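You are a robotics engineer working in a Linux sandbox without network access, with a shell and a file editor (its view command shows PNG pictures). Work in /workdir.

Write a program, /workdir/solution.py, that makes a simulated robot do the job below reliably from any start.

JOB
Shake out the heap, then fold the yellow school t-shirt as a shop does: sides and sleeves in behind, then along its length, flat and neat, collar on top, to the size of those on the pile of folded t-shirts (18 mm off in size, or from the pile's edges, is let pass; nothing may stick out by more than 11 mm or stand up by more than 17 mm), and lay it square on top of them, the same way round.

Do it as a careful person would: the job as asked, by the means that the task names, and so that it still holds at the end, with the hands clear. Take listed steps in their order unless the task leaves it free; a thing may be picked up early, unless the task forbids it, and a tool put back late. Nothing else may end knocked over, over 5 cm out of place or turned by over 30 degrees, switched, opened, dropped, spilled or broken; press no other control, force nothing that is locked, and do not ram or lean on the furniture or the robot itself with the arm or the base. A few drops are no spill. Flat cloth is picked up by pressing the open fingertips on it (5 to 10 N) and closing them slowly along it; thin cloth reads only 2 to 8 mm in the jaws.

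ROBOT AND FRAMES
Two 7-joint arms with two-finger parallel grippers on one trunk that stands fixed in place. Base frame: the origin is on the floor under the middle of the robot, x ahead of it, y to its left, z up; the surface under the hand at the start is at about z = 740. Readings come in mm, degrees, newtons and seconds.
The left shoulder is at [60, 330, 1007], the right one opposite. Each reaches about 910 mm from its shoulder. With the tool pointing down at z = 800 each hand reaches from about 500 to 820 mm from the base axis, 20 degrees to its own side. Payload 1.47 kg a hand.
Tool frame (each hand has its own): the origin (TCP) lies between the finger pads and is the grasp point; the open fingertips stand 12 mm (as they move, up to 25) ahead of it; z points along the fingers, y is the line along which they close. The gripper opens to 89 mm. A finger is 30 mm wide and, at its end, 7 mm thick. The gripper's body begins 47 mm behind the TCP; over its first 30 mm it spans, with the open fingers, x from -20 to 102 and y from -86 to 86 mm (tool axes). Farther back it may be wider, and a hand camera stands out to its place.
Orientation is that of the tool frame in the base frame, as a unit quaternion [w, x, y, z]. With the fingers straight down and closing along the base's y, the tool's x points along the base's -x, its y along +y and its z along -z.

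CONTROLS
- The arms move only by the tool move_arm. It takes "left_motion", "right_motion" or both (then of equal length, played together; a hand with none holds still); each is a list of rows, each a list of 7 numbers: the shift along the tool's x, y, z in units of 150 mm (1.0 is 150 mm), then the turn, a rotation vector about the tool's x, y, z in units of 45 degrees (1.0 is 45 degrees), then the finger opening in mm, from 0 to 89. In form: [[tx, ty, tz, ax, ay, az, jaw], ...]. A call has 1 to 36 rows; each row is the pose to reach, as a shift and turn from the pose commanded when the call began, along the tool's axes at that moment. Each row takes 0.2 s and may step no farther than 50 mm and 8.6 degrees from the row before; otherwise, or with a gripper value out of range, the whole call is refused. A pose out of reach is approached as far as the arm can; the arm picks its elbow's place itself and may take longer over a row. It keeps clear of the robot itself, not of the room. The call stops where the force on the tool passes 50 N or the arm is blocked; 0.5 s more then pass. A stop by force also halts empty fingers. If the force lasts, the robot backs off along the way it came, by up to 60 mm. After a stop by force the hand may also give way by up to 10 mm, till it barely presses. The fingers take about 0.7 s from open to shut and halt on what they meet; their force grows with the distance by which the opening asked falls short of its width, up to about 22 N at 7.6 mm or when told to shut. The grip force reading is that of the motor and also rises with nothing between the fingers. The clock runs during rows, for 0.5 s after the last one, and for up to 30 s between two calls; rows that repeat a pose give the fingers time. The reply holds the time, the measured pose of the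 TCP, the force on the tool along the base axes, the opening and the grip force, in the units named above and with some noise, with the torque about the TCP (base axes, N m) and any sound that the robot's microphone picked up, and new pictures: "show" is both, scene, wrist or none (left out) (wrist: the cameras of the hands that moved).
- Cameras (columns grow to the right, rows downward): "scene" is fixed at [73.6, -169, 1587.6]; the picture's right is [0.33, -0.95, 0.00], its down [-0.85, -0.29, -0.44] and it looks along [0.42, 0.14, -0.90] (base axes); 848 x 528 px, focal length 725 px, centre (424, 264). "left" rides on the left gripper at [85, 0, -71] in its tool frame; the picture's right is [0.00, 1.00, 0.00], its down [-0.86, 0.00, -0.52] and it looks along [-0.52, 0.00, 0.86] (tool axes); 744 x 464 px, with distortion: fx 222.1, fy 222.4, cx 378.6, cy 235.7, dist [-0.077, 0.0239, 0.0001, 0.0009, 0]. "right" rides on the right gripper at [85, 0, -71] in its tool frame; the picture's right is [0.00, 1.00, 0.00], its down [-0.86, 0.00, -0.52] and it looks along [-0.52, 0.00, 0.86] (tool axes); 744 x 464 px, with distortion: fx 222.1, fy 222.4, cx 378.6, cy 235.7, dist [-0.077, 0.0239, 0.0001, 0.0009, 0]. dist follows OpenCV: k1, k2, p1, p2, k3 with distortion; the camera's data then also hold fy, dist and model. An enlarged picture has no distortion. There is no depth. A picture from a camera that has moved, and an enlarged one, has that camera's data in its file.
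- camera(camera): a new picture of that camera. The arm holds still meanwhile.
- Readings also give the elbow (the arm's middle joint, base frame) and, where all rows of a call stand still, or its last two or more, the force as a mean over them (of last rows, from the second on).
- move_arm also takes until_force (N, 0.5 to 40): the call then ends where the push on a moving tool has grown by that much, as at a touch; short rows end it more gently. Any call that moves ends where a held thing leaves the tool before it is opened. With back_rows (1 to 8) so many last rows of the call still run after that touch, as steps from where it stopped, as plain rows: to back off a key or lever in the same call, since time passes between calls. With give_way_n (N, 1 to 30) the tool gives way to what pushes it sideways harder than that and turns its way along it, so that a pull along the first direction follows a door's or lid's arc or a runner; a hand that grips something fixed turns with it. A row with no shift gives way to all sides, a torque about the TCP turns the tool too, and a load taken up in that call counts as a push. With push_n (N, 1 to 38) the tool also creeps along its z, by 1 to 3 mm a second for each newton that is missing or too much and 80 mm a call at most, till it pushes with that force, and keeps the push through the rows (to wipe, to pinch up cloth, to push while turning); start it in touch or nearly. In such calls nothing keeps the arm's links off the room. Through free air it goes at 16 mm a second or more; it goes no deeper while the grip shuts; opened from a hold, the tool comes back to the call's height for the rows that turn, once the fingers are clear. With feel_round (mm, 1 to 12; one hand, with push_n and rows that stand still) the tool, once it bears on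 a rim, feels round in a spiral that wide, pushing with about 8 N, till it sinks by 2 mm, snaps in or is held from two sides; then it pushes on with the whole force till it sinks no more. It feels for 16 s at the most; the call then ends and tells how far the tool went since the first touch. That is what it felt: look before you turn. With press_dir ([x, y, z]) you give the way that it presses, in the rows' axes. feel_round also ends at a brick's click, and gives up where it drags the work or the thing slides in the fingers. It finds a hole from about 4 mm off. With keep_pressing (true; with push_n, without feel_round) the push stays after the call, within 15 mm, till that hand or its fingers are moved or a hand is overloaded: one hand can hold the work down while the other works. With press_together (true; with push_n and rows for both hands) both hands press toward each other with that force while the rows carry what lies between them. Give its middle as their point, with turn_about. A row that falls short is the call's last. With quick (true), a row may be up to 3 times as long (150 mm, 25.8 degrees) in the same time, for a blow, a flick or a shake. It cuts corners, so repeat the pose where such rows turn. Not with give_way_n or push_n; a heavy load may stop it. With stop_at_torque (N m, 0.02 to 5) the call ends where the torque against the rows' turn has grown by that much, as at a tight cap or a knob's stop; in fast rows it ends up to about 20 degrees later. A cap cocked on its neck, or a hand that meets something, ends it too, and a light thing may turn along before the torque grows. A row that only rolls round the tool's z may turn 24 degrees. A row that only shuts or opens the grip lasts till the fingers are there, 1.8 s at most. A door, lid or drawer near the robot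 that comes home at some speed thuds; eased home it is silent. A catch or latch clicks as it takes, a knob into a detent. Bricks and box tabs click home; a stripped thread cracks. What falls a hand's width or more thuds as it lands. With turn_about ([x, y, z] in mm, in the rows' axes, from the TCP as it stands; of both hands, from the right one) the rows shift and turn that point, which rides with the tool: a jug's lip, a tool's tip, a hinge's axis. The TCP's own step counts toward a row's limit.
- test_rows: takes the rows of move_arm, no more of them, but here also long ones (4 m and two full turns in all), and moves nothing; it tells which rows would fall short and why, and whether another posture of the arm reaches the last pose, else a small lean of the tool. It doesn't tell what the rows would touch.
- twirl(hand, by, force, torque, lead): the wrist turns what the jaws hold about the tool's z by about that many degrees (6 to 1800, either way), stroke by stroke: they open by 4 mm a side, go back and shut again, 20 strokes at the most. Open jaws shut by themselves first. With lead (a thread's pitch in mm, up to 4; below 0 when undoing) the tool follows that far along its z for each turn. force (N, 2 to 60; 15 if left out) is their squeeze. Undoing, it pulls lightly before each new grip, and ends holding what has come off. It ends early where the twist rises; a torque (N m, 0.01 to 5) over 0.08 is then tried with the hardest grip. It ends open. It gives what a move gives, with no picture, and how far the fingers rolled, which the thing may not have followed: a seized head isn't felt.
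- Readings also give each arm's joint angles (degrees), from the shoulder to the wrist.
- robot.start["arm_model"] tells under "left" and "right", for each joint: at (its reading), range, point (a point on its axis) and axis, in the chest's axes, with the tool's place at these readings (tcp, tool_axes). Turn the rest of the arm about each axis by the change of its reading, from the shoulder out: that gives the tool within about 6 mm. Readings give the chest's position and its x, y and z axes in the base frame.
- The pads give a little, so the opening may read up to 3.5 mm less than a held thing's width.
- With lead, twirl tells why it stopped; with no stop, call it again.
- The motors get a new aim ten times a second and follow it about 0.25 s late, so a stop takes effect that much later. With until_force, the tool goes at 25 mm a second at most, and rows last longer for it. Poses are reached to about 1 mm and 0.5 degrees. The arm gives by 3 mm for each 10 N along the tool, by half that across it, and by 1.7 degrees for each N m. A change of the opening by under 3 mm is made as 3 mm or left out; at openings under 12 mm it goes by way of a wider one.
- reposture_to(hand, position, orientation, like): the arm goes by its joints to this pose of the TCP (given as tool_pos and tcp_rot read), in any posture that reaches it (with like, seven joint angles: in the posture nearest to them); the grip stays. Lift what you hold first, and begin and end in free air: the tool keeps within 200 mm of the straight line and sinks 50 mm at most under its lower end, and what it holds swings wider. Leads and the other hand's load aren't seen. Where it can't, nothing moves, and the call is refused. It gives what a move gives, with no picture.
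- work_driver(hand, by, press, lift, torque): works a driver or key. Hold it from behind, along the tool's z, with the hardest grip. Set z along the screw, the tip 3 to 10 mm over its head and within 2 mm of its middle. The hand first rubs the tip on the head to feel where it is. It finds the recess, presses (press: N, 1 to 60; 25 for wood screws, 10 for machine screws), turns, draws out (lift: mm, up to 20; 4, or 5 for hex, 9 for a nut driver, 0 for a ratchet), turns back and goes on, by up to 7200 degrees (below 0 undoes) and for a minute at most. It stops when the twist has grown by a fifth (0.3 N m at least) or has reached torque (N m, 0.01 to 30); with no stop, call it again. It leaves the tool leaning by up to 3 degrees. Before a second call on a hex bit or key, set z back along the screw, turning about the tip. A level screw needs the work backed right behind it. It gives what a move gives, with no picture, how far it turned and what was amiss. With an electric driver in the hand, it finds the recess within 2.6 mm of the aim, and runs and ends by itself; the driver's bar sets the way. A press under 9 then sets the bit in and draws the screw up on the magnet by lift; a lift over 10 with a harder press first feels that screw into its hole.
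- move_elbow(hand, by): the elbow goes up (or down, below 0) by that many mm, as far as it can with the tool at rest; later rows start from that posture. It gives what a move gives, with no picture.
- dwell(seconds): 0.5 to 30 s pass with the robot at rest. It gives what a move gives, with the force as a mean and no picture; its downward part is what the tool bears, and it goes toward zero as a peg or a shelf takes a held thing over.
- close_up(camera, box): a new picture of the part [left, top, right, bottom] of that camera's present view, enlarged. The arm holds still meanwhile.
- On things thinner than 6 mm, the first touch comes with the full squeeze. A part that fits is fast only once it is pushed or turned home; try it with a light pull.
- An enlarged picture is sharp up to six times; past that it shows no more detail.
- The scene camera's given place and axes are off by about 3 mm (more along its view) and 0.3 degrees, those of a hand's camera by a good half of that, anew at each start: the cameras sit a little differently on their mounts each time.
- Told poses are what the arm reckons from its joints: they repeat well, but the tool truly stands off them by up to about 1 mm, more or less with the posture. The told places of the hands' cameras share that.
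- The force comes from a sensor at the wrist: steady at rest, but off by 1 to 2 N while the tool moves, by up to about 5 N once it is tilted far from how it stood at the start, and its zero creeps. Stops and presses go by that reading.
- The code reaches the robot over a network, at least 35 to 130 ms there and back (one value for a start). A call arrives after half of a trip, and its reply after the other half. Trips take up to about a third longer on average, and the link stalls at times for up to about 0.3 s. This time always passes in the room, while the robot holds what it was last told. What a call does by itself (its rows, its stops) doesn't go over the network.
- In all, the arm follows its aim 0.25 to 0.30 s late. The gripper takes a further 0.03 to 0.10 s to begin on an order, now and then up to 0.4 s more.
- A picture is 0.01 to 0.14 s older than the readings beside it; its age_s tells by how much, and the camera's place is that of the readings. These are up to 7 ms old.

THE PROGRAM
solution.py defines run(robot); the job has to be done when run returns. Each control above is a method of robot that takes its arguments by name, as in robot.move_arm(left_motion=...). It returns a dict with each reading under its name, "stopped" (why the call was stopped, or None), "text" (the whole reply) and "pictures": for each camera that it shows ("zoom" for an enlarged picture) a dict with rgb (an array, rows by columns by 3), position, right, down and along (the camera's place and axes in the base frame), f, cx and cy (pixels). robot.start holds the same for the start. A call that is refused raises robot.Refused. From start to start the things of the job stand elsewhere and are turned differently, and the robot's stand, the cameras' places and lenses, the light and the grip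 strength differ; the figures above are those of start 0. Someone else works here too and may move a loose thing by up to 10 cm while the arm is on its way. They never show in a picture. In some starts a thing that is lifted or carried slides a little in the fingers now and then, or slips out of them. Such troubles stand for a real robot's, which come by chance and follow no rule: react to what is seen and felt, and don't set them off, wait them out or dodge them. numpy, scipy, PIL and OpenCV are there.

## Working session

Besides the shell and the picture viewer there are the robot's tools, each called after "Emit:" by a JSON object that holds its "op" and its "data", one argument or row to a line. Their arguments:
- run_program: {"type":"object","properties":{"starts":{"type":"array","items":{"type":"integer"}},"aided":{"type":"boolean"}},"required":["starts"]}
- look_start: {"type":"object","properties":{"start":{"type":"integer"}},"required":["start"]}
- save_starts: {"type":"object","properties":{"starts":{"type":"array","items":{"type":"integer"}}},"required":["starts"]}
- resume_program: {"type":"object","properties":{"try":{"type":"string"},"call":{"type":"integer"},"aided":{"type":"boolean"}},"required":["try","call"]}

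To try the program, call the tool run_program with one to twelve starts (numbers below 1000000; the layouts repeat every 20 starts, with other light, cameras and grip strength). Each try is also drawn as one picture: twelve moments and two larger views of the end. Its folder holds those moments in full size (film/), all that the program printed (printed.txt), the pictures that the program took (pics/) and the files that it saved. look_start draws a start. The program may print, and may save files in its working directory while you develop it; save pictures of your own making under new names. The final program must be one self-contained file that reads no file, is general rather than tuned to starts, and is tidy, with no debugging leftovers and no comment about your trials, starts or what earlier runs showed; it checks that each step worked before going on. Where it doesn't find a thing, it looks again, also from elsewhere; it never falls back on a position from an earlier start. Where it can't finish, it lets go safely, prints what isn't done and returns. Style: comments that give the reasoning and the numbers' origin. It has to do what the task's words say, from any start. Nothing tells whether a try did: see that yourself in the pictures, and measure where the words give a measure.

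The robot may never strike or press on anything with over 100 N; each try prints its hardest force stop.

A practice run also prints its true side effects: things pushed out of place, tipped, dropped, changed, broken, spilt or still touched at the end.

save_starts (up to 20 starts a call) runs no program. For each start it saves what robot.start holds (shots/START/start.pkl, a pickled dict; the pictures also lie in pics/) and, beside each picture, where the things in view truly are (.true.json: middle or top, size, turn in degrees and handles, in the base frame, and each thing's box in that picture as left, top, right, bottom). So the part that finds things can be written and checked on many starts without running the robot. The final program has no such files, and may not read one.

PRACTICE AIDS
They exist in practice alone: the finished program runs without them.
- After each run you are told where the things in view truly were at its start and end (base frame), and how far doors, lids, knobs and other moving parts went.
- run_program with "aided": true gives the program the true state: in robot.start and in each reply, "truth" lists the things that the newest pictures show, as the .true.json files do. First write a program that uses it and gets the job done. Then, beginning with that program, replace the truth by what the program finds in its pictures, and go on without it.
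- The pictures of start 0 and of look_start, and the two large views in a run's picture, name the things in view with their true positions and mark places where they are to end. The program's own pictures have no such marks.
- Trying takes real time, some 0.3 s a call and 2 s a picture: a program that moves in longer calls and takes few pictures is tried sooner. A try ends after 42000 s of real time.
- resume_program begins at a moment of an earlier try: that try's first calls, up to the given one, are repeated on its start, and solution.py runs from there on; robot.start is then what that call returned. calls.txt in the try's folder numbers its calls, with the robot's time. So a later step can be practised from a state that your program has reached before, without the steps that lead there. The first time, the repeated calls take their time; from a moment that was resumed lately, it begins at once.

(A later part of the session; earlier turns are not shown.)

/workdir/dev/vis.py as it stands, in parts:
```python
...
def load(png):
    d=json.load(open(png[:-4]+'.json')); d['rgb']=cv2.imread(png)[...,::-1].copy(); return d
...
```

Emit:
{"op": "run_program", "data": {
  "starts": [0,1,2,3,4,5,6,7],
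  "aided": true
}}

```text
start 0: the program ran to its end; ended at 12 s after 8 calls; force stops 0; side effects: school tee is still touched; picture: runs/003_start0/film.png
truly, at the start (base frame, mm): yellow school t-shirt middle [419.0, -60.0, 775.0], its own corners (two of the hem, then the upper outer ends) [[338.0, -55.0, 742.0], [414.0, -37.0, 741.0], [436.0, -158.0, 741.0], [358.0, 13.0, 743.0]], the middle of its top edge [510.0, -113.0, 741.0], 17% lying open; folded blue t-shirt middle [505.0, -482.0, 771.0], turned -57.0 degrees; folded green t-shirt middle [513.0, -484.0, 750.0], turned -60.0 degrees
truly, at the end (base frame, mm): yellow school t-shirt middle [419.0, -59.0, 771.0], its own corners (two of the hem, then the upper outer ends) [[338.0, -55.0, 742.0], [414.0, -37.0, 741.0], [435.0, -158.0, 741.0], [358.0, 13.0, 743.0]], the middle of its top edge [511.0, -113.0, 741.0], 17% lying open; folded blue t-shirt middle [505.0, -482.0, 771.0], turned -57.0 degrees; folded green t-shirt middle [513.0, -484.0, 750.0], turned -60.0 degrees
T0 1798585413.0223768
move 4 clock 2.3 real 9.3 None {'left': ([499.8, 300.2, 790.2], 40.0, [0.0, 0.0, 0.2]), 'right': ([475.0, -480.6, 1050.6], 88.8, [-0.1, 0.1, 0.1])}
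move 8 clock 4.8 real 9.2 stopped in row 8 (left hand): the force on the tool changed by as much as was asked; the commanded pose now lies on the row's line, as far along as the tool got {'left': ([500.5, 300.1, 764.0], 40.0, [-0.4, -0.1, 1.5])}
clock: 4.8
left_tool_pos: [500.5, 300.1, 764.0]
left_tcp_rot: [0.001, 0.707, -0.707, 0.0]
left_contact_force: [-0.4, -0.1, 1.5]
left_torque: [0.03, -0.03, 0.0]
left_opening: 40.0
left_grasp_force: 0.0
left_joint angles: [24.1, 17.4, -19.4, 134.6, 11.8, 29.6, -94.7]
left_elbow: [190.0, 291.1, 1271.9]
right_tool_pos: [475.0, -480.8, 1050.6]
right_tcp_rot: [0.0, 0.0, 1.0, 0.0]
right_contact_force: [-
move 6 clock 9.0 real 16.3 None {'left': ([500.2, 299.9, 764.1], 0.0, [-2.7, 0.3, 8.4])}
T1 1798585453.4229014
move 4 clock 10.4 real 7.0 None {'left': ([419.2, -60.3, 947.1], 88.8, [0.9, 0.0, 0.0])}
move 1 clock 12.0 real 98.1 None {'left': ([418.6, -60.3, 821.5], 88.8, [0.1, -0.2, 0.1])}
T2 1798585558.4608967

start 1: the program ran to its end; ended at 20 s after 8 calls; force stops 0; side effects: school tee is still touched; picture: runs/003_start1/film.png
truly, at the start (base frame, mm): yellow school t-shirt middle [420.0, -82.0, 777.0], its own corners (two of the hem, then the upper outer ends) [[432.0, -150.0, 742.0], [402.0, -105.0, 742.0], [410.0, 28.0, 741.0], [483.0, -96.0, 745.0]], the middle of its top edge [427.0, -48.0, 798.0], 16% lying open; folded blue t-shirt middle [400.0, -466.0, 771.0], turned -71.0 degrees; folded green t-shirt middle [407.0, -469.0, 750.0], turned -73.0 degrees
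truly, at the end (base frame, mm): yellow school t-shirt middle [422.0, -82.0, 774.0], its own corners (two of the hem, then the upper outer ends) [[432.0, -150.0, 742.0], [402.0, -105.0, 742.0], [410.0, 28.0, 741.0], [483.0, -96.0, 745.0]], the middle of its top edge [434.0, -40.0, 787.0], 17% lying open; folded blue t-shirt middle [400.0, -466.0, 771.0], turned -71.0 degrees; folded green t-shirt middle [407.0, -469.0, 750.0], turned -73.0 degrees
T0 1798585417.79951
move 4 clock 2.3 real 9.6 None {'left': ([499.5, 300.4, 790.7], 40.0, [0.1, -0.1, 0.1]), 'right': ([371.2, -465.1, 1050.1], 88.9, [0.0, 0.0, 0.1])}
move 8 clock 4.6 real 8.8 stopped in row 8 (left hand): the force on the tool changed by as much as was asked; the commanded pose now lies on the row's line, as far along as the tool got {'left': ([501.2, 299.6, 764.3], 40.0, [-0.3, 0.2, 0.3])}
clock: 4.6
left_tool_pos: [501.2, 299.6, 764.3]
left_tcp_rot: [0.002, 0.708, -0.706, -0.002]
left_contact_force: [-0.3, 0.2, 0.3]
left_torque: [-0.01, -0.02, 0.0]
left_opening: 40.0
left_grasp_force: 0.1
left_joint angles: [33.3, 18.8, -28.2, 134.0, 17.4, 30.7, -98.7]
left_elbow: [189.0, 275.0, 1269.1]
right_tool_pos: [371.2, -465.0, 1050.2]
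right_tcp_rot: [0.0, 0.0, 1.0, 0.0]
right_contact_force:
move 6 clock 16.6 real 54.3 None {'left': ([500.2, 299.6, 764.3], 0.0, [-2.3, -0.2, 7.2])}
T1 1798585495.3513973
move 4 clock 18.0 real 7.9 None {'left': ([419.0, -82.7, 948.1], 88.9, [-0.2, -0.5, 0.4])}
move 1 clock 19.6 real 99.5 None {'left': ([420.6, -82.3, 821.7], 88.9, [-0.1, 0.0, -0.2])}
T2 1798585602.6924763

start 2: the program ran to its end; ended at 16 s after 8 calls; force stops 0; side effects: school tee is still touched; picture: runs/003_start2/film.png
truly, at the start (base frame, mm): yellow school t-shirt middle [400.0, -58.0, 777.0], its own corners (two of the hem, then the upper outer ends) [[388.0, 10.0, 742.0], [418.0, -35.0, 742.0], [410.0, -168.0, 741.0], [337.0, -44.0, 745.0]], the middle of its top edge [393.0, -92.0, 798.0], 16% lying open; folded blue t-shirt middle [401.0, -440.0, 771.0], turned -95.0 degrees; folded green t-shirt middle [406.0, -446.0, 750.0], turned -98.0 degrees
truly, at the end (base frame, mm): yellow school t-shirt middle [399.0, -59.0, 774.0], its own corners (two of the hem, then the upper outer ends) [[388.0, 10.0, 742.0], [418.0, -35.0, 742.0], [410.0, -169.0, 741.0], [337.0, -44.0, 745.0]], the middle of its top edge [389.0, -97.0, 790.0], 17% lying open; folded blue t-shirt middle [401.0, -440.0, 771.0], turned -95.0 degrees; folded green t-shirt middle [406.0, -446.0, 750.0], turned -98.0 degrees
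T0 1798585417.3733647
move 4 clock 2.2 real 9.7 None {'left': ([500.0, 299.3, 789.8], 39.9, [0.1, -0.3, 0.0]), 'right': ([371.3, -439.4, 1050.1], 88.8, [0.0, 0.2, 0.0])}
move 7 clock 4.5 real 7.8 stopped in row 7 (left hand): the force on the tool changed by as much as was asked; the commanded pose now lies on the row's line, as far along as the tool got {'left': ([500.1, 299.2, 764.3], 39.9, [0.0, -0.6, 1.0])}
clock: 4.5
left_tool_pos: [500.1, 299.2, 764.3]
left_tcp_rot: [0.001, -0.707, 0.707, -0.001]
left_contact_force: [0.0, -0.6, 1.0]
left_torque: [-0.04, 0.04, 0.02]
left_opening: 39.9
left_grasp_force: 0.2
left_joint angles: [17.3, 16.6, -12.7, 134.9, 7.4, 29.0, -91.3]
left_elbow: [190.0, 301.0, 1273.0]
right_tool_pos: [371.2, -439.5, 1050.1]
right_tcp_rot: [0.0, -0.001, 1.0, 0.0]
right_contact_forc
move 6 clock 11.7 real 30.6 None {'left': ([500.5, 299.4, 764.5], 0.0, [-0.9, 0.8, 6.5])}
T1 1798585470.451736
move 4 clock 14.0 real 11.2 None {'left': ([400.8, -53.7, 947.8], 88.8, [0.1, -0.1, 0.3])}
move 1 clock 15.7 real 104.6 None {'left': ([398.1, -60.9, 820.2], 88.8, [0.2, -0.2, 0.0])}
T2 1798585586.2303143

start 3: the program ran to its end; ended at 17 s after 8 calls; force stops 0; side effects: school tee is still touched; picture: runs/003_start3/film.png
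truly, at the start (base frame, mm): yellow school t-shirt middle [401.0, -80.0, 775.0], its own corners (two of the hem, then the upper outer ends) [[482.0, -85.0, 742.0], [406.0, -103.0, 741.0], [384.0, 18.0, 741.0], [462.0, -153.0, 743.0]], the middle of its top edge [310.0, -27.0, 741.0], 17% lying open; folded blue t-shirt middle [472.0, -432.0, 771.0], turned -87.0 degrees
truly, at the end (base frame, mm): yellow school t-shirt middle [400.0, -80.0, 771.0], its own corners (two of the hem, then the upper outer ends) [[482.0, -85.0, 742.0], [406.0, -103.0, 741.0], [385.0, 18.0, 741.0], [462.0, -153.0, 743.0]], the middle of its top edge [310.0, -27.0, 742.0], 17% lying open; folded blue t-shirt middle [472.0, -432.0, 771.0], turned -87.0 degrees; folded green t-shirt middle [478.0, -437.0, 750.0], turned -89.0 degrees
T0 1798585417.287505
move 4 clock 1.5 real 5.9 None {'left': ([500.3, 299.8, 790.1], 40.0, [0.2, -0.2, 0.0]), 'right': ([441.3, -432.5, 1050.6], 88.7, [0.6, 0.3, 0.6])}
move 8 clock 4.1 real 9.4 stopped in row 8 (left hand): the force on the tool changed by as much as was asked; the commanded pose now lies on the row's line, as far along as the tool got {'left': ([500.6, 300.1, 764.3], 40.0, [-0.3, -0.2, 0.7])}
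clock: 4.1
left_tool_pos: [500.6, 300.1, 764.3]
left_tcp_rot: [-0.001, -0.706, 0.708, -0.001]
left_contact_force: [-0.3, -0.2, 0.7]
left_torque: [0.03, -0.02, 0.0]
left_opening: 40.0
left_grasp_force: 0.0
left_joint angles: [19.6, 16.9, -15.1, 134.8, 9.2, 29.2, -93.1]
left_elbow: [189.8, 297.9, 1272.9]
right_tool_pos: [442.0, -431.9, 1050.0]
right_tcp_rot: [-0.001, 0.0, 1.0, 0.0]
right_contact_for
move 6 clock 12.7 real 36.1 None {'left': ([499.5, 300.4, 764.5], 0.0, [-3.2, 0.2, 6.2])}
T1 1798585474.2259097
move 4 clock 15.1 real 10.8 None {'left': ([403.8, -78.0, 946.9], 88.7, [-0.1, -0.3, 0.0])}
move 1 clock 16.8 real 109.4 None {'left': ([399.5, -83.2, 821.9], 88.7, [0.1, 0.1, 0.1])}
T2 1798585594.4686055

start 4: the program ran to its end; ended at 14 s after 8 calls; force stops 0; side effects: school tee is still touched; picture: runs/003_start4/film.png
truly, at the start (base frame, mm): yellow school t-shirt middle [401.0, -80.0, 775.0], its own corners (two of the hem, then the upper outer ends) [[482.0, -85.0, 742.0], [406.0, -103.0, 741.0], [384.0, 18.0, 741.0], [462.0, -153.0, 743.0]], the middle of its top edge [310.0, -27.0, 741.0], 17% lying open; folded blue t-shirt middle [375.0, -449.0, 771.0], turned -75.0 degrees; folded green t-shirt middle [382.0, -452.0, 750.0], turned -78.0 degrees
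truly, at the end (base frame, mm): yellow school t-shirt middle [401.0, -80.0, 772.0], its own corners (two of the hem, then the upper outer ends) [[482.0, -85.0, 742.0], [406.0, -103.0, 741.0], [385.0, 18.0, 741.0], [462.0, -153.0, 743.0]], the middle of its top edge [310.0, -27.0, 741.0], 17% lying open; folded blue t-shirt middle [375.0, -449.0, 771.0], turned -75.0 degrees; folded green t-shirt middle [382.0, -452.0, 750.0], turned -78.0 degrees
T0 1798585457.97747
move 4 clock 1.6 real 7.1 None {'left': ([499.5, 300.3, 789.7], 40.0, [-0.3, 0.3, 0.1]), 'right': ([344.5, -449.3, 1049.7], 88.8, [0.2, 0.3, -0.1])}
move 7 clock 3.9 real 8.8 stopped in row 7 (left hand): the force on the tool changed by as much as was asked; the commanded pose now lies on the row's line, as far along as the tool got {'left': ([500.8, 299.9, 764.3], 40.0, [-0.4, 0.2, 1.2])}
clock: 3.9
left_tool_pos: [500.8, 299.9, 764.3]
left_tcp_rot: [0.0, 0.707, -0.707, 0.0]
left_contact_force: [-0.4, 0.2, 1.2]
left_torque: [0.01, 0.0, 0.02]
left_opening: 40.0
left_grasp_force: 0.0
left_joint angles: [34.9, 19.0, -29.7, 134.2, 18.6, 30.5, -99.7]
left_elbow: [188.0, 271.9, 1269.1]
right_tool_pos: [344.8, -449.1, 1049.7]
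right_tcp_rot: [-0.001, 0.0, 1.0, 0.001]
right_contact_force: [
move 6 clock 11.1 real 40.7 None {'left': ([500.6, 300.0, 764.5], 0.0, [-1.6, 0.4, 6.2])}
T1 1798585520.227513
move 4 clock 12.5 real 8.5 None {'left': ([401.4, -80.2, 947.7], 88.8, [0.1, 0.7, 0.0])}
move 1 clock 14.1 real 79.7 None {'left': ([401.0, -80.9, 821.5], 88.8, [-0.2, -0.1, 0.0])}
T2 1798585608.3961089

start 5: the program ran to its end; ended at 10 s after 8 calls; force stops 0; side effects: school tee is still touched; picture: runs/003_start5/film.png
truly, at the start (base frame, mm): yellow school t-shirt middle [420.0, -82.0, 777.0], its own corners (two of the hem, then the upper outer ends) [[432.0, -150.0, 742.0], [402.0, -105.0, 742.0], [410.0, 28.0, 741.0], [483.0, -96.0, 745.0]], the middle of its top edge [427.0, -48.0, 798.0], 16% lying open; folded blue t-shirt middle [394.0, -408.0, 771.0], turned -78.0 degrees; folded green t-shirt middle [401.0, -412.0, 750.0], turned -81.0 degrees
truly, at the end (base frame, mm): yellow school t-shirt middle [421.0, -82.0, 774.0], its own corners (two of the hem, then the upper outer ends) [[432.0, -150.0, 742.0], [402.0, -105.0, 742.0], [410.0, 28.0, 741.0], [483.0, -96.0, 745.0]], the middle of its top edge [432.0, -42.0, 789.0], 17% lying open; folded blue t-shirt middle [394.0, -408.0, 771.0], turned -78.0 degrees; folded green t-shirt middle [401.0, -412.0, 750.0], turned -81.0 degrees
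T0 1798585413.0071502
move 4 clock 1.6 real 6.5 None {'left': ([499.6, 300.8, 789.8], 40.1, [-0.1, 0.3, -0.2]), 'right': ([362.9, -407.7, 1049.4], 88.8, [0.0, 0.3, 0.1])}
move 7 clock 3.8 real 8.6 stopped in row 7 (left hand): the force on the tool changed by as much as was asked; the commanded pose now lies on the row's line, as far along as the tool got {'left': ([500.5, 299.5, 764.0], 40.1, [-0.6, 0.2, 0.8])}
clock: 3.8
left_tool_pos: [500.5, 299.5, 764.0]
left_tcp_rot: [0.0, -0.706, 0.708, 0.0]
left_contact_force: [-0.6, 0.2, 0.8]
left_torque: [0.01, -0.04, 0.01]
left_opening: 40.1
left_grasp_force: 0.1
left_joint angles: [17.7, 16.8, -13.1, 134.7, 7.7, 29.2, -91.7]
left_elbow: [190.8, 301.0, 1272.9]
right_tool_pos: [363.2, -407.2, 1049.7]
right_tcp_rot: [0.0, -0.002, 1.0, 0.0]
right_contact_force: [0
move 6 clock 6.8 real 12.7 None {'left': ([500.8, 299.6, 764.2], 0.0, [-1.8, -0.1, 5.7])}
T1 1798585445.8362238
move 4 clock 9.2 real 8.9 None {'left': ([421.5, -80.9, 947.1], 88.8, [0.4, 0.0, 0.1])}
move 1 clock 10.0 real 16.6 None {'left': ([420.9, -83.0, 824.3], 88.8, [-0.2, -0.4, 1.8])}
T2 1798585471.3708992

start 6: the program ran to its end; ended at 11 s after 8 calls; force stops 0; side effects: school tee is still touched; picture: runs/003_start6/film.png
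truly, at the start (base frame, mm): yellow school t-shirt middle [419.0, -60.0, 775.0], its own corners (two of the hem, then the upper outer ends) [[338.0, -55.0, 742.0], [414.0, -37.0, 741.0], [436.0, -158.0, 741.0], [358.0, 13.0, 743.0]], the middle of its top edge [510.0, -113.0, 741.0], 17% lying open; folded blue t-shirt middle [515.0, -426.0, 771.0], turned -62.0 degrees; folded green t-shirt middle [523.0, -427.0, 750.0], turned -64.0 degrees
truly, at the end (base frame, mm): yellow school t-shirt middle [419.0, -59.0, 771.0], its own corners (two of the hem, then the upper outer ends) [[338.0, -55.0, 742.0], [414.0, -37.0, 741.0], [435.0, -158.0, 741.0], [358.0, 13.0, 743.0]], the middle of its top edge [510.0, -113.0, 742.0], 17% lying open; folded blue t-shirt middle [515.0, -426.0, 771.0], turned -62.0 degrees; folded green t-shirt middle [523.0, -427.0, 750.0], turned -64.0 degrees
T0 1798585417.7244463
move 4 clock 2.3 real 9.9 None {'left': ([500.9, 299.8, 790.9], 40.1, [0.3, 0.0, 0.1]), 'right': ([484.8, -425.0, 1050.9], 88.7, [0.0, -0.2, -0.1])}
move 8 clock 5.0 real 8.1 stopped in row 8 (left hand): the force on the tool changed by as much as was asked; the commanded pose now lies on the row's line, as far along as the tool got {'left': ([500.3, 299.6, 764.0], 40.1, [0.1, 0.2, 1.0])}
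clock: 5.0
left_tool_pos: [500.3, 299.6, 764.0]
left_tcp_rot: [0.0, -0.706, 0.708, 0.0]
left_contact_force: [0.1, 0.2, 1.0]
left_torque: [0.01, 0.03, -0.01]
left_opening: 40.1
left_grasp_force: 0.3
left_joint angles: [26.3, 17.5, -21.4, 134.7, 12.9, 29.5, -95.6]
left_elbow: [188.9, 287.0, 1271.7]
right_tool_pos: [484.8, -425.0, 1051.0]
right_tcp_rot: [-0.001, -0.001, 1.0, 0.0]
right_contact_force:
move 6 clock 8.3 real 13.9 None {'left': ([500.3, 299.8, 764.2], 0.0, [-1.7, 0.3, 6.3])}
T1 1798585455.4812858
move 4 clock 9.9 real 7.4 None {'left': ([418.0, -63.0, 947.6], 88.7, [0.3, -0.2, -0.2])}
move 1 clock 10.8 real 34.0 None {'left': ([421.1, -58.5, 822.3], 88.7, [-0.6, -0.8, -0.3])}
T2 1798585496.860867

start 7: the program ran to its end; ended at 14 s after 8 calls; force stops 0; side effects: school tee is still touched; picture: runs/003_start7/film.png
truly, at the start (base frame, mm): yellow school t-shirt middle [420.0, -82.0, 777.0], its own corners (two of the hem, then the upper outer ends) [[432.0, -150.0, 742.0], [402.0, -105.0, 742.0], [410.0, 28.0, 741.0], [483.0, -96.0, 745.0]], the middle of its top edge [427.0, -48.0, 798.0], 16% lying open; folded blue t-shirt middle [515.0, -463.0, 771.0], turned -82.0 degrees; folded green t-shirt middle [522.0, -468.0, 750.0], turned -85.0 degrees
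truly, at the end (base frame, mm): yellow school t-shirt middle [421.0, -82.0, 774.0], its own corners (two of the hem, then the upper outer ends) [[432.0, -150.0, 742.0], [402.0, -105.0, 742.0], [410.0, 29.0, 741.0], [483.0, -96.0, 745.0]], the middle of its top edge [434.0, -42.0, 788.0], 17% lying open; folded blue t-shirt middle [515.0, -463.0, 771.0], turned -82.0 degrees; folded green t-shirt middle [522.0, -468.0, 750.0], turned -85.0 degrees
T0 1798585457.1550443
move 4 clock 1.7 real 7.2 None {'left': ([500.2, 300.1, 790.0], 40.0, [0.1, 0.3, 0.0]), 'right': ([484.7, -463.3, 1049.2], 88.7, [-0.2, 0.1, -0.4])}
move 8 clock 4.0 real 9.2 stopped in row 8 (left hand): the force on the tool changed by as much as was asked; the commanded pose now lies on the row's line, as far along as the tool got {'left': ([500.2, 300.5, 764.3], 40.0, [-0.5, 0.3, 1.6])}
clock: 4.0
left_tool_pos: [500.2, 300.5, 764.3]
left_tcp_rot: [0.0, 0.708, -0.706, 0.0]
left_contact_force: [-0.5, 0.3, 1.6]
left_torque: [-0.04, -0.01, 0.02]
left_opening: 40.0
left_grasp_force: 0.1
left_joint angles: [-4.4, 16.4, 7.8, 134.9, -4.5, 28.9, -82.8]
left_elbow: [193.0, 333.0, 1273.0]
right_tool_pos: [484.5, -462.8, 1049.8]
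right_tcp_rot: [0.001, 0.0, 1.0, 0.0]
right_contact_force: [0.
move 6 clock 11.7 real 43.9 None {'left': ([500.2, 299.8, 764.4], 0.0, [-2.8, 0.5, 8.2])}
T1 1798585522.6087368
move 4 clock 13.2 real 8.5 None {'left': ([417.1, -83.0, 947.3], 88.7, [-0.4, 0.1, 0.1])}
move 1 clock 14.2 real 39.9 None {'left': ([421.9, -80.6, 819.5], 88.7, [0.3, 0.6, 0.2])}
T2 1798585571.078604
```

```bash
cd /workdir; for d in runs/*; do echo $d $(grep -E '^T[012]' $d/printed.txt | awk '{printf "%d ", $2%100000}') $(grep -oE 'real [0-9.]+' $d/printed.txt | tr -d 'real' | tr '\n' ' '); done
```

```text
runs/002_start0 10.3 43.5 37.9 115.7 113.1 120.4
runs/003_start0 85413 85453 85558 9.3 9.2 16.3 7.0 98.1
runs/003_start1 85417 85495 85602 9.6 8.8 54.3 7.9 99.5
runs/003_start2 85417 85470 85586 9.7 7.8 30.6 11.2 104.6
runs/003_start3 85417 85474 85594 5.9 9.4 36.1 10.8 109.4
runs/003_start4 85457 85520 85608 7.1 8.8 40.7 8.5 79.7
runs/003_start5 85413 85445 85471 6.5 8.6 12.7 8.9 16.6
runs/003_start6 85417 85455 85496 9.9 8.1 13.9 7.4 34.0
runs/003_start7 85457 85522 85571 7.2 9.2 43.9 8.5 39.9
```

```bash
cd /workdir
cat > dev/core.py <<'EOF'
import time, os, json
import numpy as np, cv2
from scipy.spatial.transform import Rotation as Rot

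HANDS=("left","right")
SIDE={"left":1.,"right":-1.}
OTHER={"left":"right","right":"left"}
SHOULDER={h:np.array([60.,330.*SIDE[h],1007.]) for h in HANDS}
TABLE=740.
DOWN=np.diag([-1.,1.,-1.])
_log=open('log.txt','a') if os.path.exists('printed.txt') else None
def log(*a):
    s=' '.join(str(np.round(x,1).tolist()) if isinstance(x,(np.ndarray,float,np.floating)) else str(x) for x in a)
    if _log: _log.write(s+'\n'); _log.flush()
    else: print(s)
def unit(v):
    v=np.asarray(v,float); return v/max(np.linalg.norm(v),1e-9)
def heading(v): return float(np.degrees(np.arctan2(v[1],v[0])))
def way(a): return np.array([np.cos(np.radians(a)),np.sin(np.radians(a))])
def perp(v): return np.array([-v[1],v[0]])
def tip(jaw): return np.sqrt(55.**2-(jaw/2-8.9)**2)-29.7
def orient(yaw,lean):
    return Rot.from_rotvec([lean[1],-lean[0],0],degrees=True).as_matrix()@Rot.from_euler('z',yaw,degrees=True).as_matrix()@DOWN
def wrist_reach(hand,p,lean):
    z=orient(0,lean)[:,2]; v=np.asarray(p)-247*z-SHOULDER[hand]
    along=v@z; return np.hypot(along,np.linalg.norm(v-along*z)-76)
def reach_lean(hand,p,lean=(0,0),limit=628):
    out=unit((np.asarray(p)-SHOULDER[hand])[:2])
    for a in range(0,91,2):
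        l=np.asarray(lean,float)+a*out
        if wrist_reach(hand,p,l)<=limit: break
    return l
def legal_yaw(hand,p,yaw):
    az=heading(np.asarray(p)[:2]-SHOULDER[hand][:2])
    return az+SIDE[hand]*((SIDE[hand]*(yaw-az))%360)
def pose(hand,xy,z,yaw,jaw,lean=(0,0)):
    p=np.array([xy[0],xy[1],z],float)
    return np.array([*p,yaw,*reach_lean(hand,p,lean),jaw],float)

class Arms:
    def __init__(s,robot):
        s.robot=robot; s.last=robot.start; s.cmd={}; s.n=0
        for h in HANDS:
            s.cmd[h]=np.array([0,0,0,0,0,0,89. if s.opening(h)>80 else (0. if s.opening(h)<20 else s.opening(h))]); s.sync(h,True)
    def opening(s,h): return s.last[h+'_opening']
    def force(s,h): return np.array(s.last[h+'_contact_force'],float)
    def pos(s,h): return np.array(s.last[h+'_tool_pos'],float)
    def rot(s,h):
        w,x,y,z=s.last[h+'_tcp_rot']; return Rot.from_quat([x,y,z,w]).as_matrix()
    def sync(s,h,first=False):
        R=s.rot(h); z=R[:,2]; lean=unit(z[:2])*np.degrees(np.arccos(np.clip(-z[2],-1,1)))
        M=orient(0,lean)@DOWN; yaw=heading((M.T@R@DOWN)[:,0])
        near=SIDE[h]*(180+s.last[h+'_joint angles'][6])+heading(s.pos(h)-SHOULDER[h]) if first else s.cmd[h][3]
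        s.cmd[h]=np.array([*s.pos(h),near+(yaw-near+180)%360-180,*lean,s.cmd[h][6]])
    def play(s,rows,**kw):
        n=len(next(iter(rows.values())))
        for i in range(0,n,36):
            args={}; quick=False
            for h,L in rows.items():
                p0,R0=s.cmd[h][:3],orient(s.cmd[h][3],s.cmd[h][4:6]); out=[]; pp,Rp=p0,R0
                for q in L[i:i+36]:
                    R=orient(q[3],q[4:6])
                    quick|=np.linalg.norm(q[:3]-pp)>49.5 or np.degrees(Rot.from_matrix(Rp.T@R).magnitude())>8.5
                    out.append([float(v) for v in (*(R0.T@(q[:3]-p0)/150),*(Rot.from_matrix(R0.T@R).as_rotvec(degrees=True)/45),np.clip(q[6],0,89))])
                    pp,Rp=q[:3],R
                args[h+'_motion']=out
            if quick: args['quick']=True
            t=time.time(); c0=s.last['clock']
            r=s.last=s.robot.move_arm(**args,**kw); s.n+=1
            odd=[l for l in r['text'].split('\n') if 'reach' in l or 'sound' in l or 'slip' in l or 'short' in l]
            log(f"  #{s.n} rows {len(out)}{'q' if quick else ''} t {r['clock']} dt {r['clock']-c0:.1f} real {time.time()-t:.0f}",r['stopped'] or '',*odd)
            for h,L in rows.items():
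                s.cmd[h]=L[i:i+36][-1].copy()
                off=np.linalg.norm(s.pos(h)-s.cmd[h][:3]); offr=np.degrees(Rot.from_matrix(s.rot(h).T@orient(s.cmd[h][3],s.cmd[h][4:6])).magnitude())
                log('     ',h,s.cmd[h],'off %.1f %.1f'%(off,offr),'open',s.opening(h),'F',s.force(h))
                if r['stopped'] or off>8 or offr>3: s.sync(h)
            if r['stopped']: break
        return r
    def go(s,*legs,**kw):
        """legs: dict(left=pose,right=pose,step=mm per row,rows=min rows)"""
        hands=[h for h in HANDS if any(h in g for g in legs)]
        cur={h:s.cmd[h].copy() for h in hands}; rows={h:[] for h in hands}
        for g in legs:
            nxt={h:np.asarray(g.get(h,cur[h]),float) for h in hands}; step=g.get('step',48.); n=g.get('rows',1)
            for h in hands:
                d=nxt[h]-cur[h]
                n=max(n,np.linalg.norm(d[:3])/step,np.linalg.norm(d[3:6])/g.get('turn',8. if step<50 else 22.))
            n=int(np.ceil(n-1e-6))
            for h in hands: rows[h]+=[cur[h]+(nxt[h]-cur[h])*k/n for k in range(1,n+1)]
            cur=nxt
        return s.play(rows,**kw)
    def at(s,h,xy=None,z=None,yaw=None,jaw=None,lean=(0,0)):
        c=s.cmd[h]
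        return pose(h,c[:2] if xy is None else xy,c[2] if z is None else z,c[3] if yaw is None else yaw,c[6] if jaw is None else jaw,lean)
    def look(s,cam):
        r=s.robot.camera(camera=cam); s.truth=r.get('truth'); s.n+=1
        return r['pictures'][cam]

def project(pic,P):
    d=np.asarray(P,float)-np.asarray(pic['position'])
    z=d@np.asarray(pic['along']); ok=z>1; zz=np.where(ok,z,1)
    x=d@np.asarray(pic['right'])/zz; y=d@np.asarray(pic['down'])/zz
    if pic.get('dist') is not None:
        k1,k2,p1,p2,k3=pic['dist']; r2=x*x+y*y; ok&=r2<6
        g=1+k1*r2+k2*r2**2+k3*r2**3
        x,y=x*g+2*p1*x*y+p2*(r2+2*x*x), y*g+p1*(r2+2*y*y)+2*p2*x*y
    return np.where(ok,pic['cx']+pic['f']*x,-1e4),np.where(ok,pic['cy']+pic.get('fy',pic['f'])*y,-1e4)
CELL=2.; X1,Y1=960.,520.
GRID=np.stack(np.meshgrid(X1-CELL*np.arange(430),Y1-CELL*np.arange(660),indexing='ij'),-1)
def rectify(pic,img,z):
    u,v=project(pic,np.dstack([GRID,np.full(GRID.shape[:2],z)]))
    return cv2.remap(img,u.astype('f4'),v.astype('f4'),cv2.INTER_LINEAR)
def yellowness(rgb):
    r,g,b=np.moveaxis(rgb.astype('f4'),-1,0)
    return (np.minimum(r,g)-b)/(np.maximum(r,g)+12)
def yellow_map(pic,z=TABLE+3): return rectify(pic,yellowness(pic['rgb']),z)>.3
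def biggest(mask):
    n,lab,st,_=cv2.connectedComponentsWithStats(mask.astype('u1'))
    return lab==1+np.argmax(st[1:,4]) if n>1 else mask
EOF
cat > dev/e3.py <<'EOF'
START=int(os.getcwd().split('start')[-1].split('_')[0]) if 'start' in os.getcwd() else 0
def shirt(A):
    for src in (getattr(A,'truth',None),A.last.get('truth')):
        for t in src or []:
            if 'own_corners' in t: return t
def snap(A,tag,cams=('scene','left','right')):
    pics={}; t=None
    for c in cams:
        pics[c]=A.look(c); t=shirt(A) or t
    log('SNAP',tag,'n',A.n,'own',t and t['own_corners'],'neck',t and t['neck'],'open',t and t['lies_open'],'top',t and t['top_z'])
    return pics,t
def pinch_legs(A,h,xy,close_dir,jaw=60,press=2.,base=TABLE):
    opts=[legal_yaw(h,xy,heading(close_dir)+k) for k in (90,-90)]
    az=heading(np.asarray(xy)-SHOULDER[h][:2])
    yaw=min(opts,key=lambda y:abs(y-A.cmd[h][3])+1000*(abs(SIDE[h]*(y-az)-180)>160))
    z=lambda j: base+tip(j)-press
    P=lambda zz,j: pose(h,xy,zz,yaw,j)
    legs=[{h:P(z(jaw)+50,jaw),'step':140},{h:P(z(jaw)+8,jaw)},{h:P(z(jaw),jaw),'rows':2}]
    legs+=[{h:P(z(j),j)} for j in np.linspace(jaw,0,5)[1:]]
    legs+=[{h:P(z(0)+1,0),'rows':2},{h:P(z(0)+30,0)}]
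    return legs
def tail(pic,anchor,along):
    m=biggest(yellow_map(pic)); P=GRID[m]; d=(P-anchor)@along
    ok=d>40; P=P[ok]; r=np.linalg.norm(P-anchor,axis=1); T=P[np.argmax(r)]
    near=P[np.linalg.norm(P-T,axis=1)<45]; inw=unit(near.mean(0)-T)
    return T,inw
def run(robot):
    A=Arms(robot)
    c=GRID[biggest(yellow_map(robot.start['pictures']['right'],790)&yellow_map(robot.start['pictures']['left'],790))].mean(0)
    log('heap',c)
    A.go(dict(right=A.at('right',c,910,-90,89),left=A.at('left',(400,380),1100,90,89),step=140),dict(right=A.at('right',c,795,-90,89)),dict(right=A.at('right',c,797,-90,0),rows=5))
    h='right'
    ends={'right':np.array([400.,-220.]),'left':np.array([400.,390.])}
    dirs={'right':unit([.25,1]),'left':unit([.25,-1])}
    held={}
    for k,top in enumerate((1200,1420)):
        o=OTHER[h]; e,d=ends[h],dirs[h]; yaw=SIDE[h]*90
        hi=e+d*(top-900)*.75
        view=A.at(o,(330,SIDE[o]*430),1130,SIDE[o]*40,89)
        A.go({h:A.at(h,hi,top,yaw),o:view,'step':90},{h:A.at(h,hi,top-110,yaw),'step':140},{h:A.at(h,hi,top,yaw),'step':140},{'rows':2})
        snap(A,f'hang{k}')
        A.go({h:A.at(h,e+d*60,900,yaw),'step':70},{h:A.at(h,e,830,yaw),o:A.at(o,e+d*(330,560)[k]+[-90,0],1100,SIDE[o]*30 if o=='left' else -10),'step':70})
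        pics,t=snap(A,f'laid{k}')
        T,inw=tail(pics[o],e,d); g=T+inw*22
        log('tail',T,inw,'len',np.linalg.norm(T-e))
        length=np.hypot(np.linalg.norm(g-e),60)
        A.go(*pinch_legs(A,o,g,perp(inw)))
        snap(A,f'pinched{k}',(o,))
        if k==0: A.go({h:A.at(h,jaw=70),'rows':2},{h:A.at(h,z=930,jaw=89),'step':140})
        h=o
    # diagonal
    w=length/2-25; yc=70
    two=lambda x,z,w,**kw: dict(left=A.at('left',(x,yc+w),z,90),right=A.at('right',(x,yc-w),z,-90),**kw)
    A.go(two(560,1230,w-20,step=90),two(560,1130,w-20,step=140),two(560,1230,w-20,step=140),two(560,1230,w),{'rows':2})
    snap(A,'diag')
    A.go(two(600,1130,w,step=70),two(270,800,w,step=70))
    pics,t=snap(A,'diaglaid')
    own=np.array(t['own_corners']); near={x:int(np.argmin(np.linalg.norm(own-A.pos(x),axis=1))) for x in HANDS}
    log('held',near,[np.linalg.norm(own-A.pos(x),axis=1) for x in HANDS])
    hem=START%8>=4
    free=[x for x in HANDS if (near[x]<2)!=hem]
    if len(free)!=1: log('no diagonal'); free=['left']
    o=free[0]; h=OTHER[o]
    A.go({o:A.at(o,jaw=70),'rows':2},{o:A.at(o,z=900,jaw=89),'step':140},{o:A.at(o,(420,yc+SIDE[o]*60),1200,SIDE[o]*(5 if o=='left' else -10),89,(-15,0)),'step':140})
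    pics,t=snap(A,'diagview'); own=np.array(t['own_corners'])
    T=own[near[h]^1][:2]; P=GRID[biggest(yellow_map(pics[o]))]
    inw=unit(P[np.linalg.norm(P-T,axis=1)<45].mean(0)-T); g=T+inw*20
    log('third',T,inw)
    A.go(*pinch_legs(A,o,g,perp(inw)))
    w=130 if hem else 200
    A.go(two(520,1300,w,step=90),two(520,1190,w,step=140),two(520,1300,w,step=140),{'rows':1})
    snap(A,'third')
    f0=A.force('left')[1]-A.force('right')[1]
    for i in range(10):
        w+=12; A.go(two(520,1300,w))
        f=(f0-(A.force('left')[1]-A.force('right')[1]))/2
        log('stretch',2*w,f)
        if f>1.5: break
    snap(A,'stretched')
    A.go(two(700,1250,w,step=70),two(250,800,w,step=70),two(240,772,w))
    snap(A,'flat0')
    A.go({x:A.at(x,jaw=50) for x in HANDS}|{'rows':2},{x:A.at(x,z=880,jaw=60) for x in HANDS}|{'step':140},
         dict(left=A.at('left',(380,330),1200,20,89,(-15,0)),right=A.at('right',(380,-230),1200,-10,89,(-15,0)),step=140))
    snap(A,'flat')
EOF
cat > dev/mock.py <<'EOF'
"""Kinematic dry run: checks row limits, reach and python errors without the simulator."""
import pickle, sys, numpy as np, copy
from scipy.spatial.transform import Rotation as Rot
class Refused(Exception): pass
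class Mock:
    Refused=Refused
    def __init__(s,n=0):
        s.start=pickle.load(open(f'/workdir/shots/{n}/start.pkl','rb')); s.st={k:copy.deepcopy(v) for k,v in s.start.items()}
        import json; s.st['truth']=s.start['truth']=json.load(open(f'/workdir/shots/{n}/pics/000_scene.true.json'))['things']
    def move_arm(s,left_motion=None,right_motion=None,quick=False,**kw):
        for h,M in (('left',left_motion),('right',right_motion)):
            if M is None: continue
            assert 1<=len(M)<=36
            w,x,y,z=s.st[h+'_tcp_rot']; R0=Rot.from_quat([x,y,z,w]); p0=np.array(s.st[h+'_tool_pos']); pp,Rp=p0,R0
            for r in M:
                p=p0+R0.apply(np.array(r[:3])*150); R=R0*Rot.from_rotvec(np.array(r[3:6])*45,degrees=True); k=3 if quick else 1
                assert np.linalg.norm(p-pp)<=50*k and np.degrees((Rp.inv()*R).magnitude())<=8.6*k and 0<=r[6]<=89,(h,np.linalg.norm(p-pp),np.degrees((Rp.inv()*R).magnitude()))
                zz=R.apply([0,0,1]); v=p-247*zz-[60,330 if h=='left' else -330,1007]; a=v@zz; d=np.hypot(a,np.linalg.norm(v-a*zz)-76)
                if d>645: print('   !!! reach',h,p.round(),round(d))
                pp,Rp=p,R
            x,y,z,w=R.as_quat(); s.st[h+'_tcp_rot']=[w,x,y,z]; s.st[h+'_tool_pos']=p.tolist(); s.st[h+'_opening']=max(r[6],4); n=len(M)
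        s.st['clock']=round(s.st['clock']+.2*n+.6,1); s.st['text']=''
        return dict(s.st)
    def camera(s,camera): return dict(s.st)
if __name__=='__main__':
    g={}; exec(open('/workdir/solution.py').read(),g); g['run'](Mock())
EOF
cat dev/core.py dev/e3.py > solution.py; python3 dev/mock.py 2>&1 | grep -vE '^      |SNAP' | tail -50
```

```text
heap [417.5, -68.7]
  #1 rows 13q t 3.2 dt 3.2 real 0 
  #2 rows 9q t 5.6 dt 2.4 real 0 
  #6 rows 10q t 8.2 dt 2.6 real 0 
tail [424.0, 36.0] [-0.1, -1.0] len 257.1
  #10 rows 13q t 11.4 dt 3.2 real 0 
  #12 rows 3q t 12.6 dt 1.2 real 0 
  #13 rows 12q t 15.6 dt 3.0 real 0 
  #17 rows 14q t 19.0 dt 3.4 real 0 
tail [436.0, -172.0] [-0.0, 1.0] len 563.2
  #21 rows 14q t 22.4 dt 3.4 real 0 
  #23 rows 11q t 25.2 dt 2.8 real 0 
  #27 rows 9q t 27.6 dt 2.4 real 0 
held {'left': 3, 'right': 0} [array([382.82875988, 386.92359609, 506.85234851, 321.80878871]), array([151.43644144, 209.49220982, 177.22175938, 217.22789575])]
  #31 rows 8q t 29.8 dt 2.2 real 0 
third [436.0, -158.0] [-0.0, 1.0]
  #35 rows 15q t 33.4 dt 3.6 real 0 
  #36 rows 10q t 36.0 dt 2.6 real 0 
  #40 rows 1 t 36.8 dt 0.8 real 0 
stretch 424 0.0
  #41 rows 1 t 37.6 dt 0.8 real 0 
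stretch 448 0.0
  #42 rows 1 t 38.4 dt 0.8 real 0 
stretch 472 0.0
  #43 rows 1 t 39.2 dt 0.8 real 0 
stretch 496 0.0
  #44 rows 1 t 40.0 dt 0.8 real 0 
stretch 520 0.0
  #45 rows 1 t 40.8 dt 0.8 real 0 
stretch 544 0.0
  #46 rows 1 t 41.6 dt 0.8 real 0 
stretch 568 0.0
  #47 rows 1 t 42.4 dt 0.8 real 0 
stretch 592 0.0
  #48 rows 1 t 43.2 dt 0.8 real 0 
stretch 616 0.0
  #49 rows 1 t 44.0 dt 0.8 real 0 
stretch 640 0.0
  #53 rows 14q t 47.4 dt 3.4 real 0 
  #57 rows 7q t 49.4 dt 2.0 real 0 
```

Emit:
{"op": "run_program", "data": {
  "starts": [0,1,2,3,4,5,6,7],
  "aided": true
}}

```text
start 0: the program ran to its end; ended at 65 s after 60 calls; force stops 2, the hardest at 61 N; side effects: none; picture: runs/004_start0/film.png
truly, at the start (base frame, mm): yellow school t-shirt middle [419.0, -60.0, 775.0], its own corners (two of the hem, then the upper outer ends) [[338.0, -55.0, 742.0], [414.0, -37.0, 741.0], [436.0, -158.0, 741.0], [358.0, 13.0, 743.0]], the middle of its top edge [510.0, -113.0, 741.0], 17% lying open; folded blue t-shirt middle [505.0, -482.0, 771.0], turned -57.0 degrees; folded green t-shirt middle [513.0, -484.0, 750.0], turned -60.0 degrees
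truly, at the end (base frame, mm): yellow school t-shirt middle [413.0, -201.0, 758.0], its own corners (two of the hem, then the upper outer ends) [[339.0, -293.0, 766.0], [332.0, -213.0, 754.0], [541.0, -270.0, 741.0], [457.0, -194.0, 741.0]], the middle of its top edge [588.0, -189.0, 749.0], 30% lying open

start 1: the program ran to its end; ended at 72 s after 60 calls; force stops 2, the hardest at 83 N; side effects: none; picture: runs/004_start1/film.png
truly, at the start (base frame, mm): yellow school t-shirt middle [420.0, -82.0, 777.0], its own corners (two of the hem, then the upper outer ends) [[432.0, -150.0, 742.0], [402.0, -105.0, 742.0], [410.0, 28.0, 741.0], [483.0, -96.0, 745.0]], the middle of its top edge [427.0, -48.0, 798.0], 16% lying open; folded blue t-shirt middle [400.0, -466.0, 771.0], turned -71.0 degrees; folded green t-shirt middle [407.0, -469.0, 750.0], turned -73.0 degrees
truly, at the end (base frame, mm): yellow school t-shirt middle [319.0, -274.0, 761.0], its own corners (two of the hem, then the upper outer ends) [[525.0, -253.0, 759.0], [464.0, -191.0, 748.0], [230.0, -219.0, 752.0], [241.0, -241.0, 751.0]], the middle of its top edge [356.0, -244.0, 783.0], 24% lying open

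start 2: the program ran to its end; ended at 73 s after 60 calls; force stops 0; side effects: school tee on the floor; picture: runs/004_start2/film.png
truly, at the start (base frame, mm): yellow school t-shirt middle [400.0, -58.0, 777.0], its own corners (two of the hem, then the upper outer ends) [[388.0, 10.0, 742.0], [418.0, -35.0, 742.0], [410.0, -168.0, 741.0], [337.0, -44.0, 745.0]], the middle of its top edge [393.0, -92.0, 798.0], 16% lying open; folded blue t-shirt middle [401.0, -440.0, 771.0], turned -95.0 degrees; folded green t-shirt middle [406.0, -446.0, 750.0], turned -98.0 degrees
truly, at the end (base frame, mm): yellow school t-shirt middle [245.0, 489.0, 29.0], its own corners (two of the hem, then the upper outer ends) [[146.0, 540.0, 2.0], [235.0, 576.0, 2.0], [349.0, 510.0, 3.0], [245.0, 597.0, 14.0]], the middle of its top edge [267.0, 471.0, 1.0], 17% lying open

start 3: the program ran to its end; ended at 70 s after 60 calls; force stops 1, the hardest at 95 N; side effects: none; picture: runs/004_start3/film.png
truly, at the start (base frame, mm): yellow school t-shirt middle [401.0, -80.0, 775.0], its own corners (two of the hem, then the upper outer ends) [[482.0, -85.0, 742.0], [406.0, -103.0, 741.0], [384.0, 18.0, 741.0], [462.0, -153.0, 743.0]], the middle of its top edge [310.0, -27.0, 741.0], 17% lying open; folded blue t-shirt middle [472.0, -432.0, 771.0], turned -87.0 degrees
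truly, at the end (base frame, mm): yellow school t-shirt middle [427.0, 353.0, 755.0], its own corners (two of the hem, then the upper outer ends) [[246.0, 410.0, 755.0], [303.0, 386.0, 778.0], [640.0, 424.0, 746.0], [471.0, 402.0, 741.0]], the middle of its top edge [598.0, 263.0, 742.0], 33% lying open

start 4: the program ran to its end; ended at 65 s after 52 calls; force stops 2, the hardest at 66 N; side effects: none; picture: runs/004_start4/film.png
truly, at the start (base frame, mm): yellow school t-shirt middle [401.0, -80.0, 775.0], its own corners (two of the hem, then the upper outer ends) [[482.0, -85.0, 742.0], [406.0, -103.0, 741.0], [384.0, 18.0, 741.0], [462.0, -153.0, 743.0]], the middle of its top edge [310.0, -27.0, 741.0], 17% lying open; folded blue t-shirt middle [375.0, -449.0, 771.0], turned -75.0 degrees; folded green t-shirt middle [382.0, -452.0, 750.0], turned -78.0 degrees
truly, at the end (base frame, mm): yellow school t-shirt middle [296.0, -8.0, 758.0], its own corners (two of the hem, then the upper outer ends) [[234.0, 232.0, 752.0], [377.0, -13.0, 758.0], [348.0, 5.0, 741.0], [475.0, -36.0, 749.0]], the middle of its top edge [333.0, -61.0, 741.0], 30% lying open

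start 5: the program ran to its end; ended at 59 s after 60 calls; force stops 3, the hardest at 139 N; side effects: none; picture: runs/004_start5/film.png
truly, at the start (base frame, mm): yellow school t-shirt middle [420.0, -82.0, 777.0], its own corners (two of the hem, then the upper outer ends) [[432.0, -150.0, 742.0], [402.0, -105.0, 742.0], [410.0, 28.0, 741.0], [483.0, -96.0, 745.0]], the middle of its top edge [427.0, -48.0, 798.0], 16% lying open; folded blue t-shirt middle [394.0, -408.0, 771.0], turned -78.0 degrees; folded green t-shirt middle [401.0, -412.0, 750.0], turned -81.0 degrees
truly, at the end (base frame, mm): yellow school t-shirt middle [288.0, 290.0, 768.0], its own corners (two of the hem, then the upper outer ends) [[488.0, 278.0, 768.0], [255.0, 314.0, 755.0], [237.0, 384.0, 741.0], [258.0, 297.0, 762.0]], the middle of its top edge [263.0, 321.0, 778.0], 20% lying open

start 6: the program ran to its end; ended at 63 s after 60 calls; force stops 3, the hardest at 68 N; side effects: none; picture: runs/004_start6/film.png
truly, at the start (base frame, mm): yellow school t-shirt middle [419.0, -60.0, 775.0], its own corners (two of the hem, then the upper outer ends) [[338.0, -55.0, 742.0], [414.0, -37.0, 741.0], [436.0, -158.0, 741.0], [358.0, 13.0, 743.0]], the middle of its top edge [510.0, -113.0, 741.0], 17% lying open; folded blue t-shirt middle [515.0, -426.0, 771.0], turned -62.0 degrees; folded green t-shirt middle [523.0, -427.0, 750.0], turned -64.0 degrees
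truly, at the end (base frame, mm): yellow school t-shirt middle [323.0, -133.0, 761.0], its own corners (two of the hem, then the upper outer ends) [[372.0, -189.0, 753.0], [319.0, -124.0, 759.0], [448.0, -160.0, 764.0], [444.0, -211.0, 742.0]], the middle of its top edge [456.0, -99.0, 749.0], 23% lying open

start 7: the program ran to its end; ended at 63 s after 60 calls; force stops 2, the hardest at 65 N; side effects: none; picture: runs/004_start7/film.png
truly, at the start (base frame, mm): yellow school t-shirt middle [420.0, -82.0, 777.0], its own corners (two of the hem, then the upper outer ends) [[432.0, -150.0, 742.0], [402.0, -105.0, 742.0], [410.0, 28.0, 741.0], [483.0, -96.0, 745.0]], the middle of its top edge [427.0, -48.0, 798.0], 16% lying open; folded blue t-shirt middle [515.0, -463.0, 771.0], turned -82.0 degrees; folded green t-shirt middle [522.0, -468.0, 750.0], turned -85.0 degrees
truly, at the end (base frame, mm): yellow school t-shirt middle [309.0, 331.0, 761.0], its own corners (two of the hem, then the upper outer ends) [[268.0, 317.0, 757.0], [468.0, 426.0, 711.0], [312.0, 392.0, 748.0], [241.0, 339.0, 748.0]], the middle of its top edge [361.0, 314.0, 785.0], 24% lying open
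```

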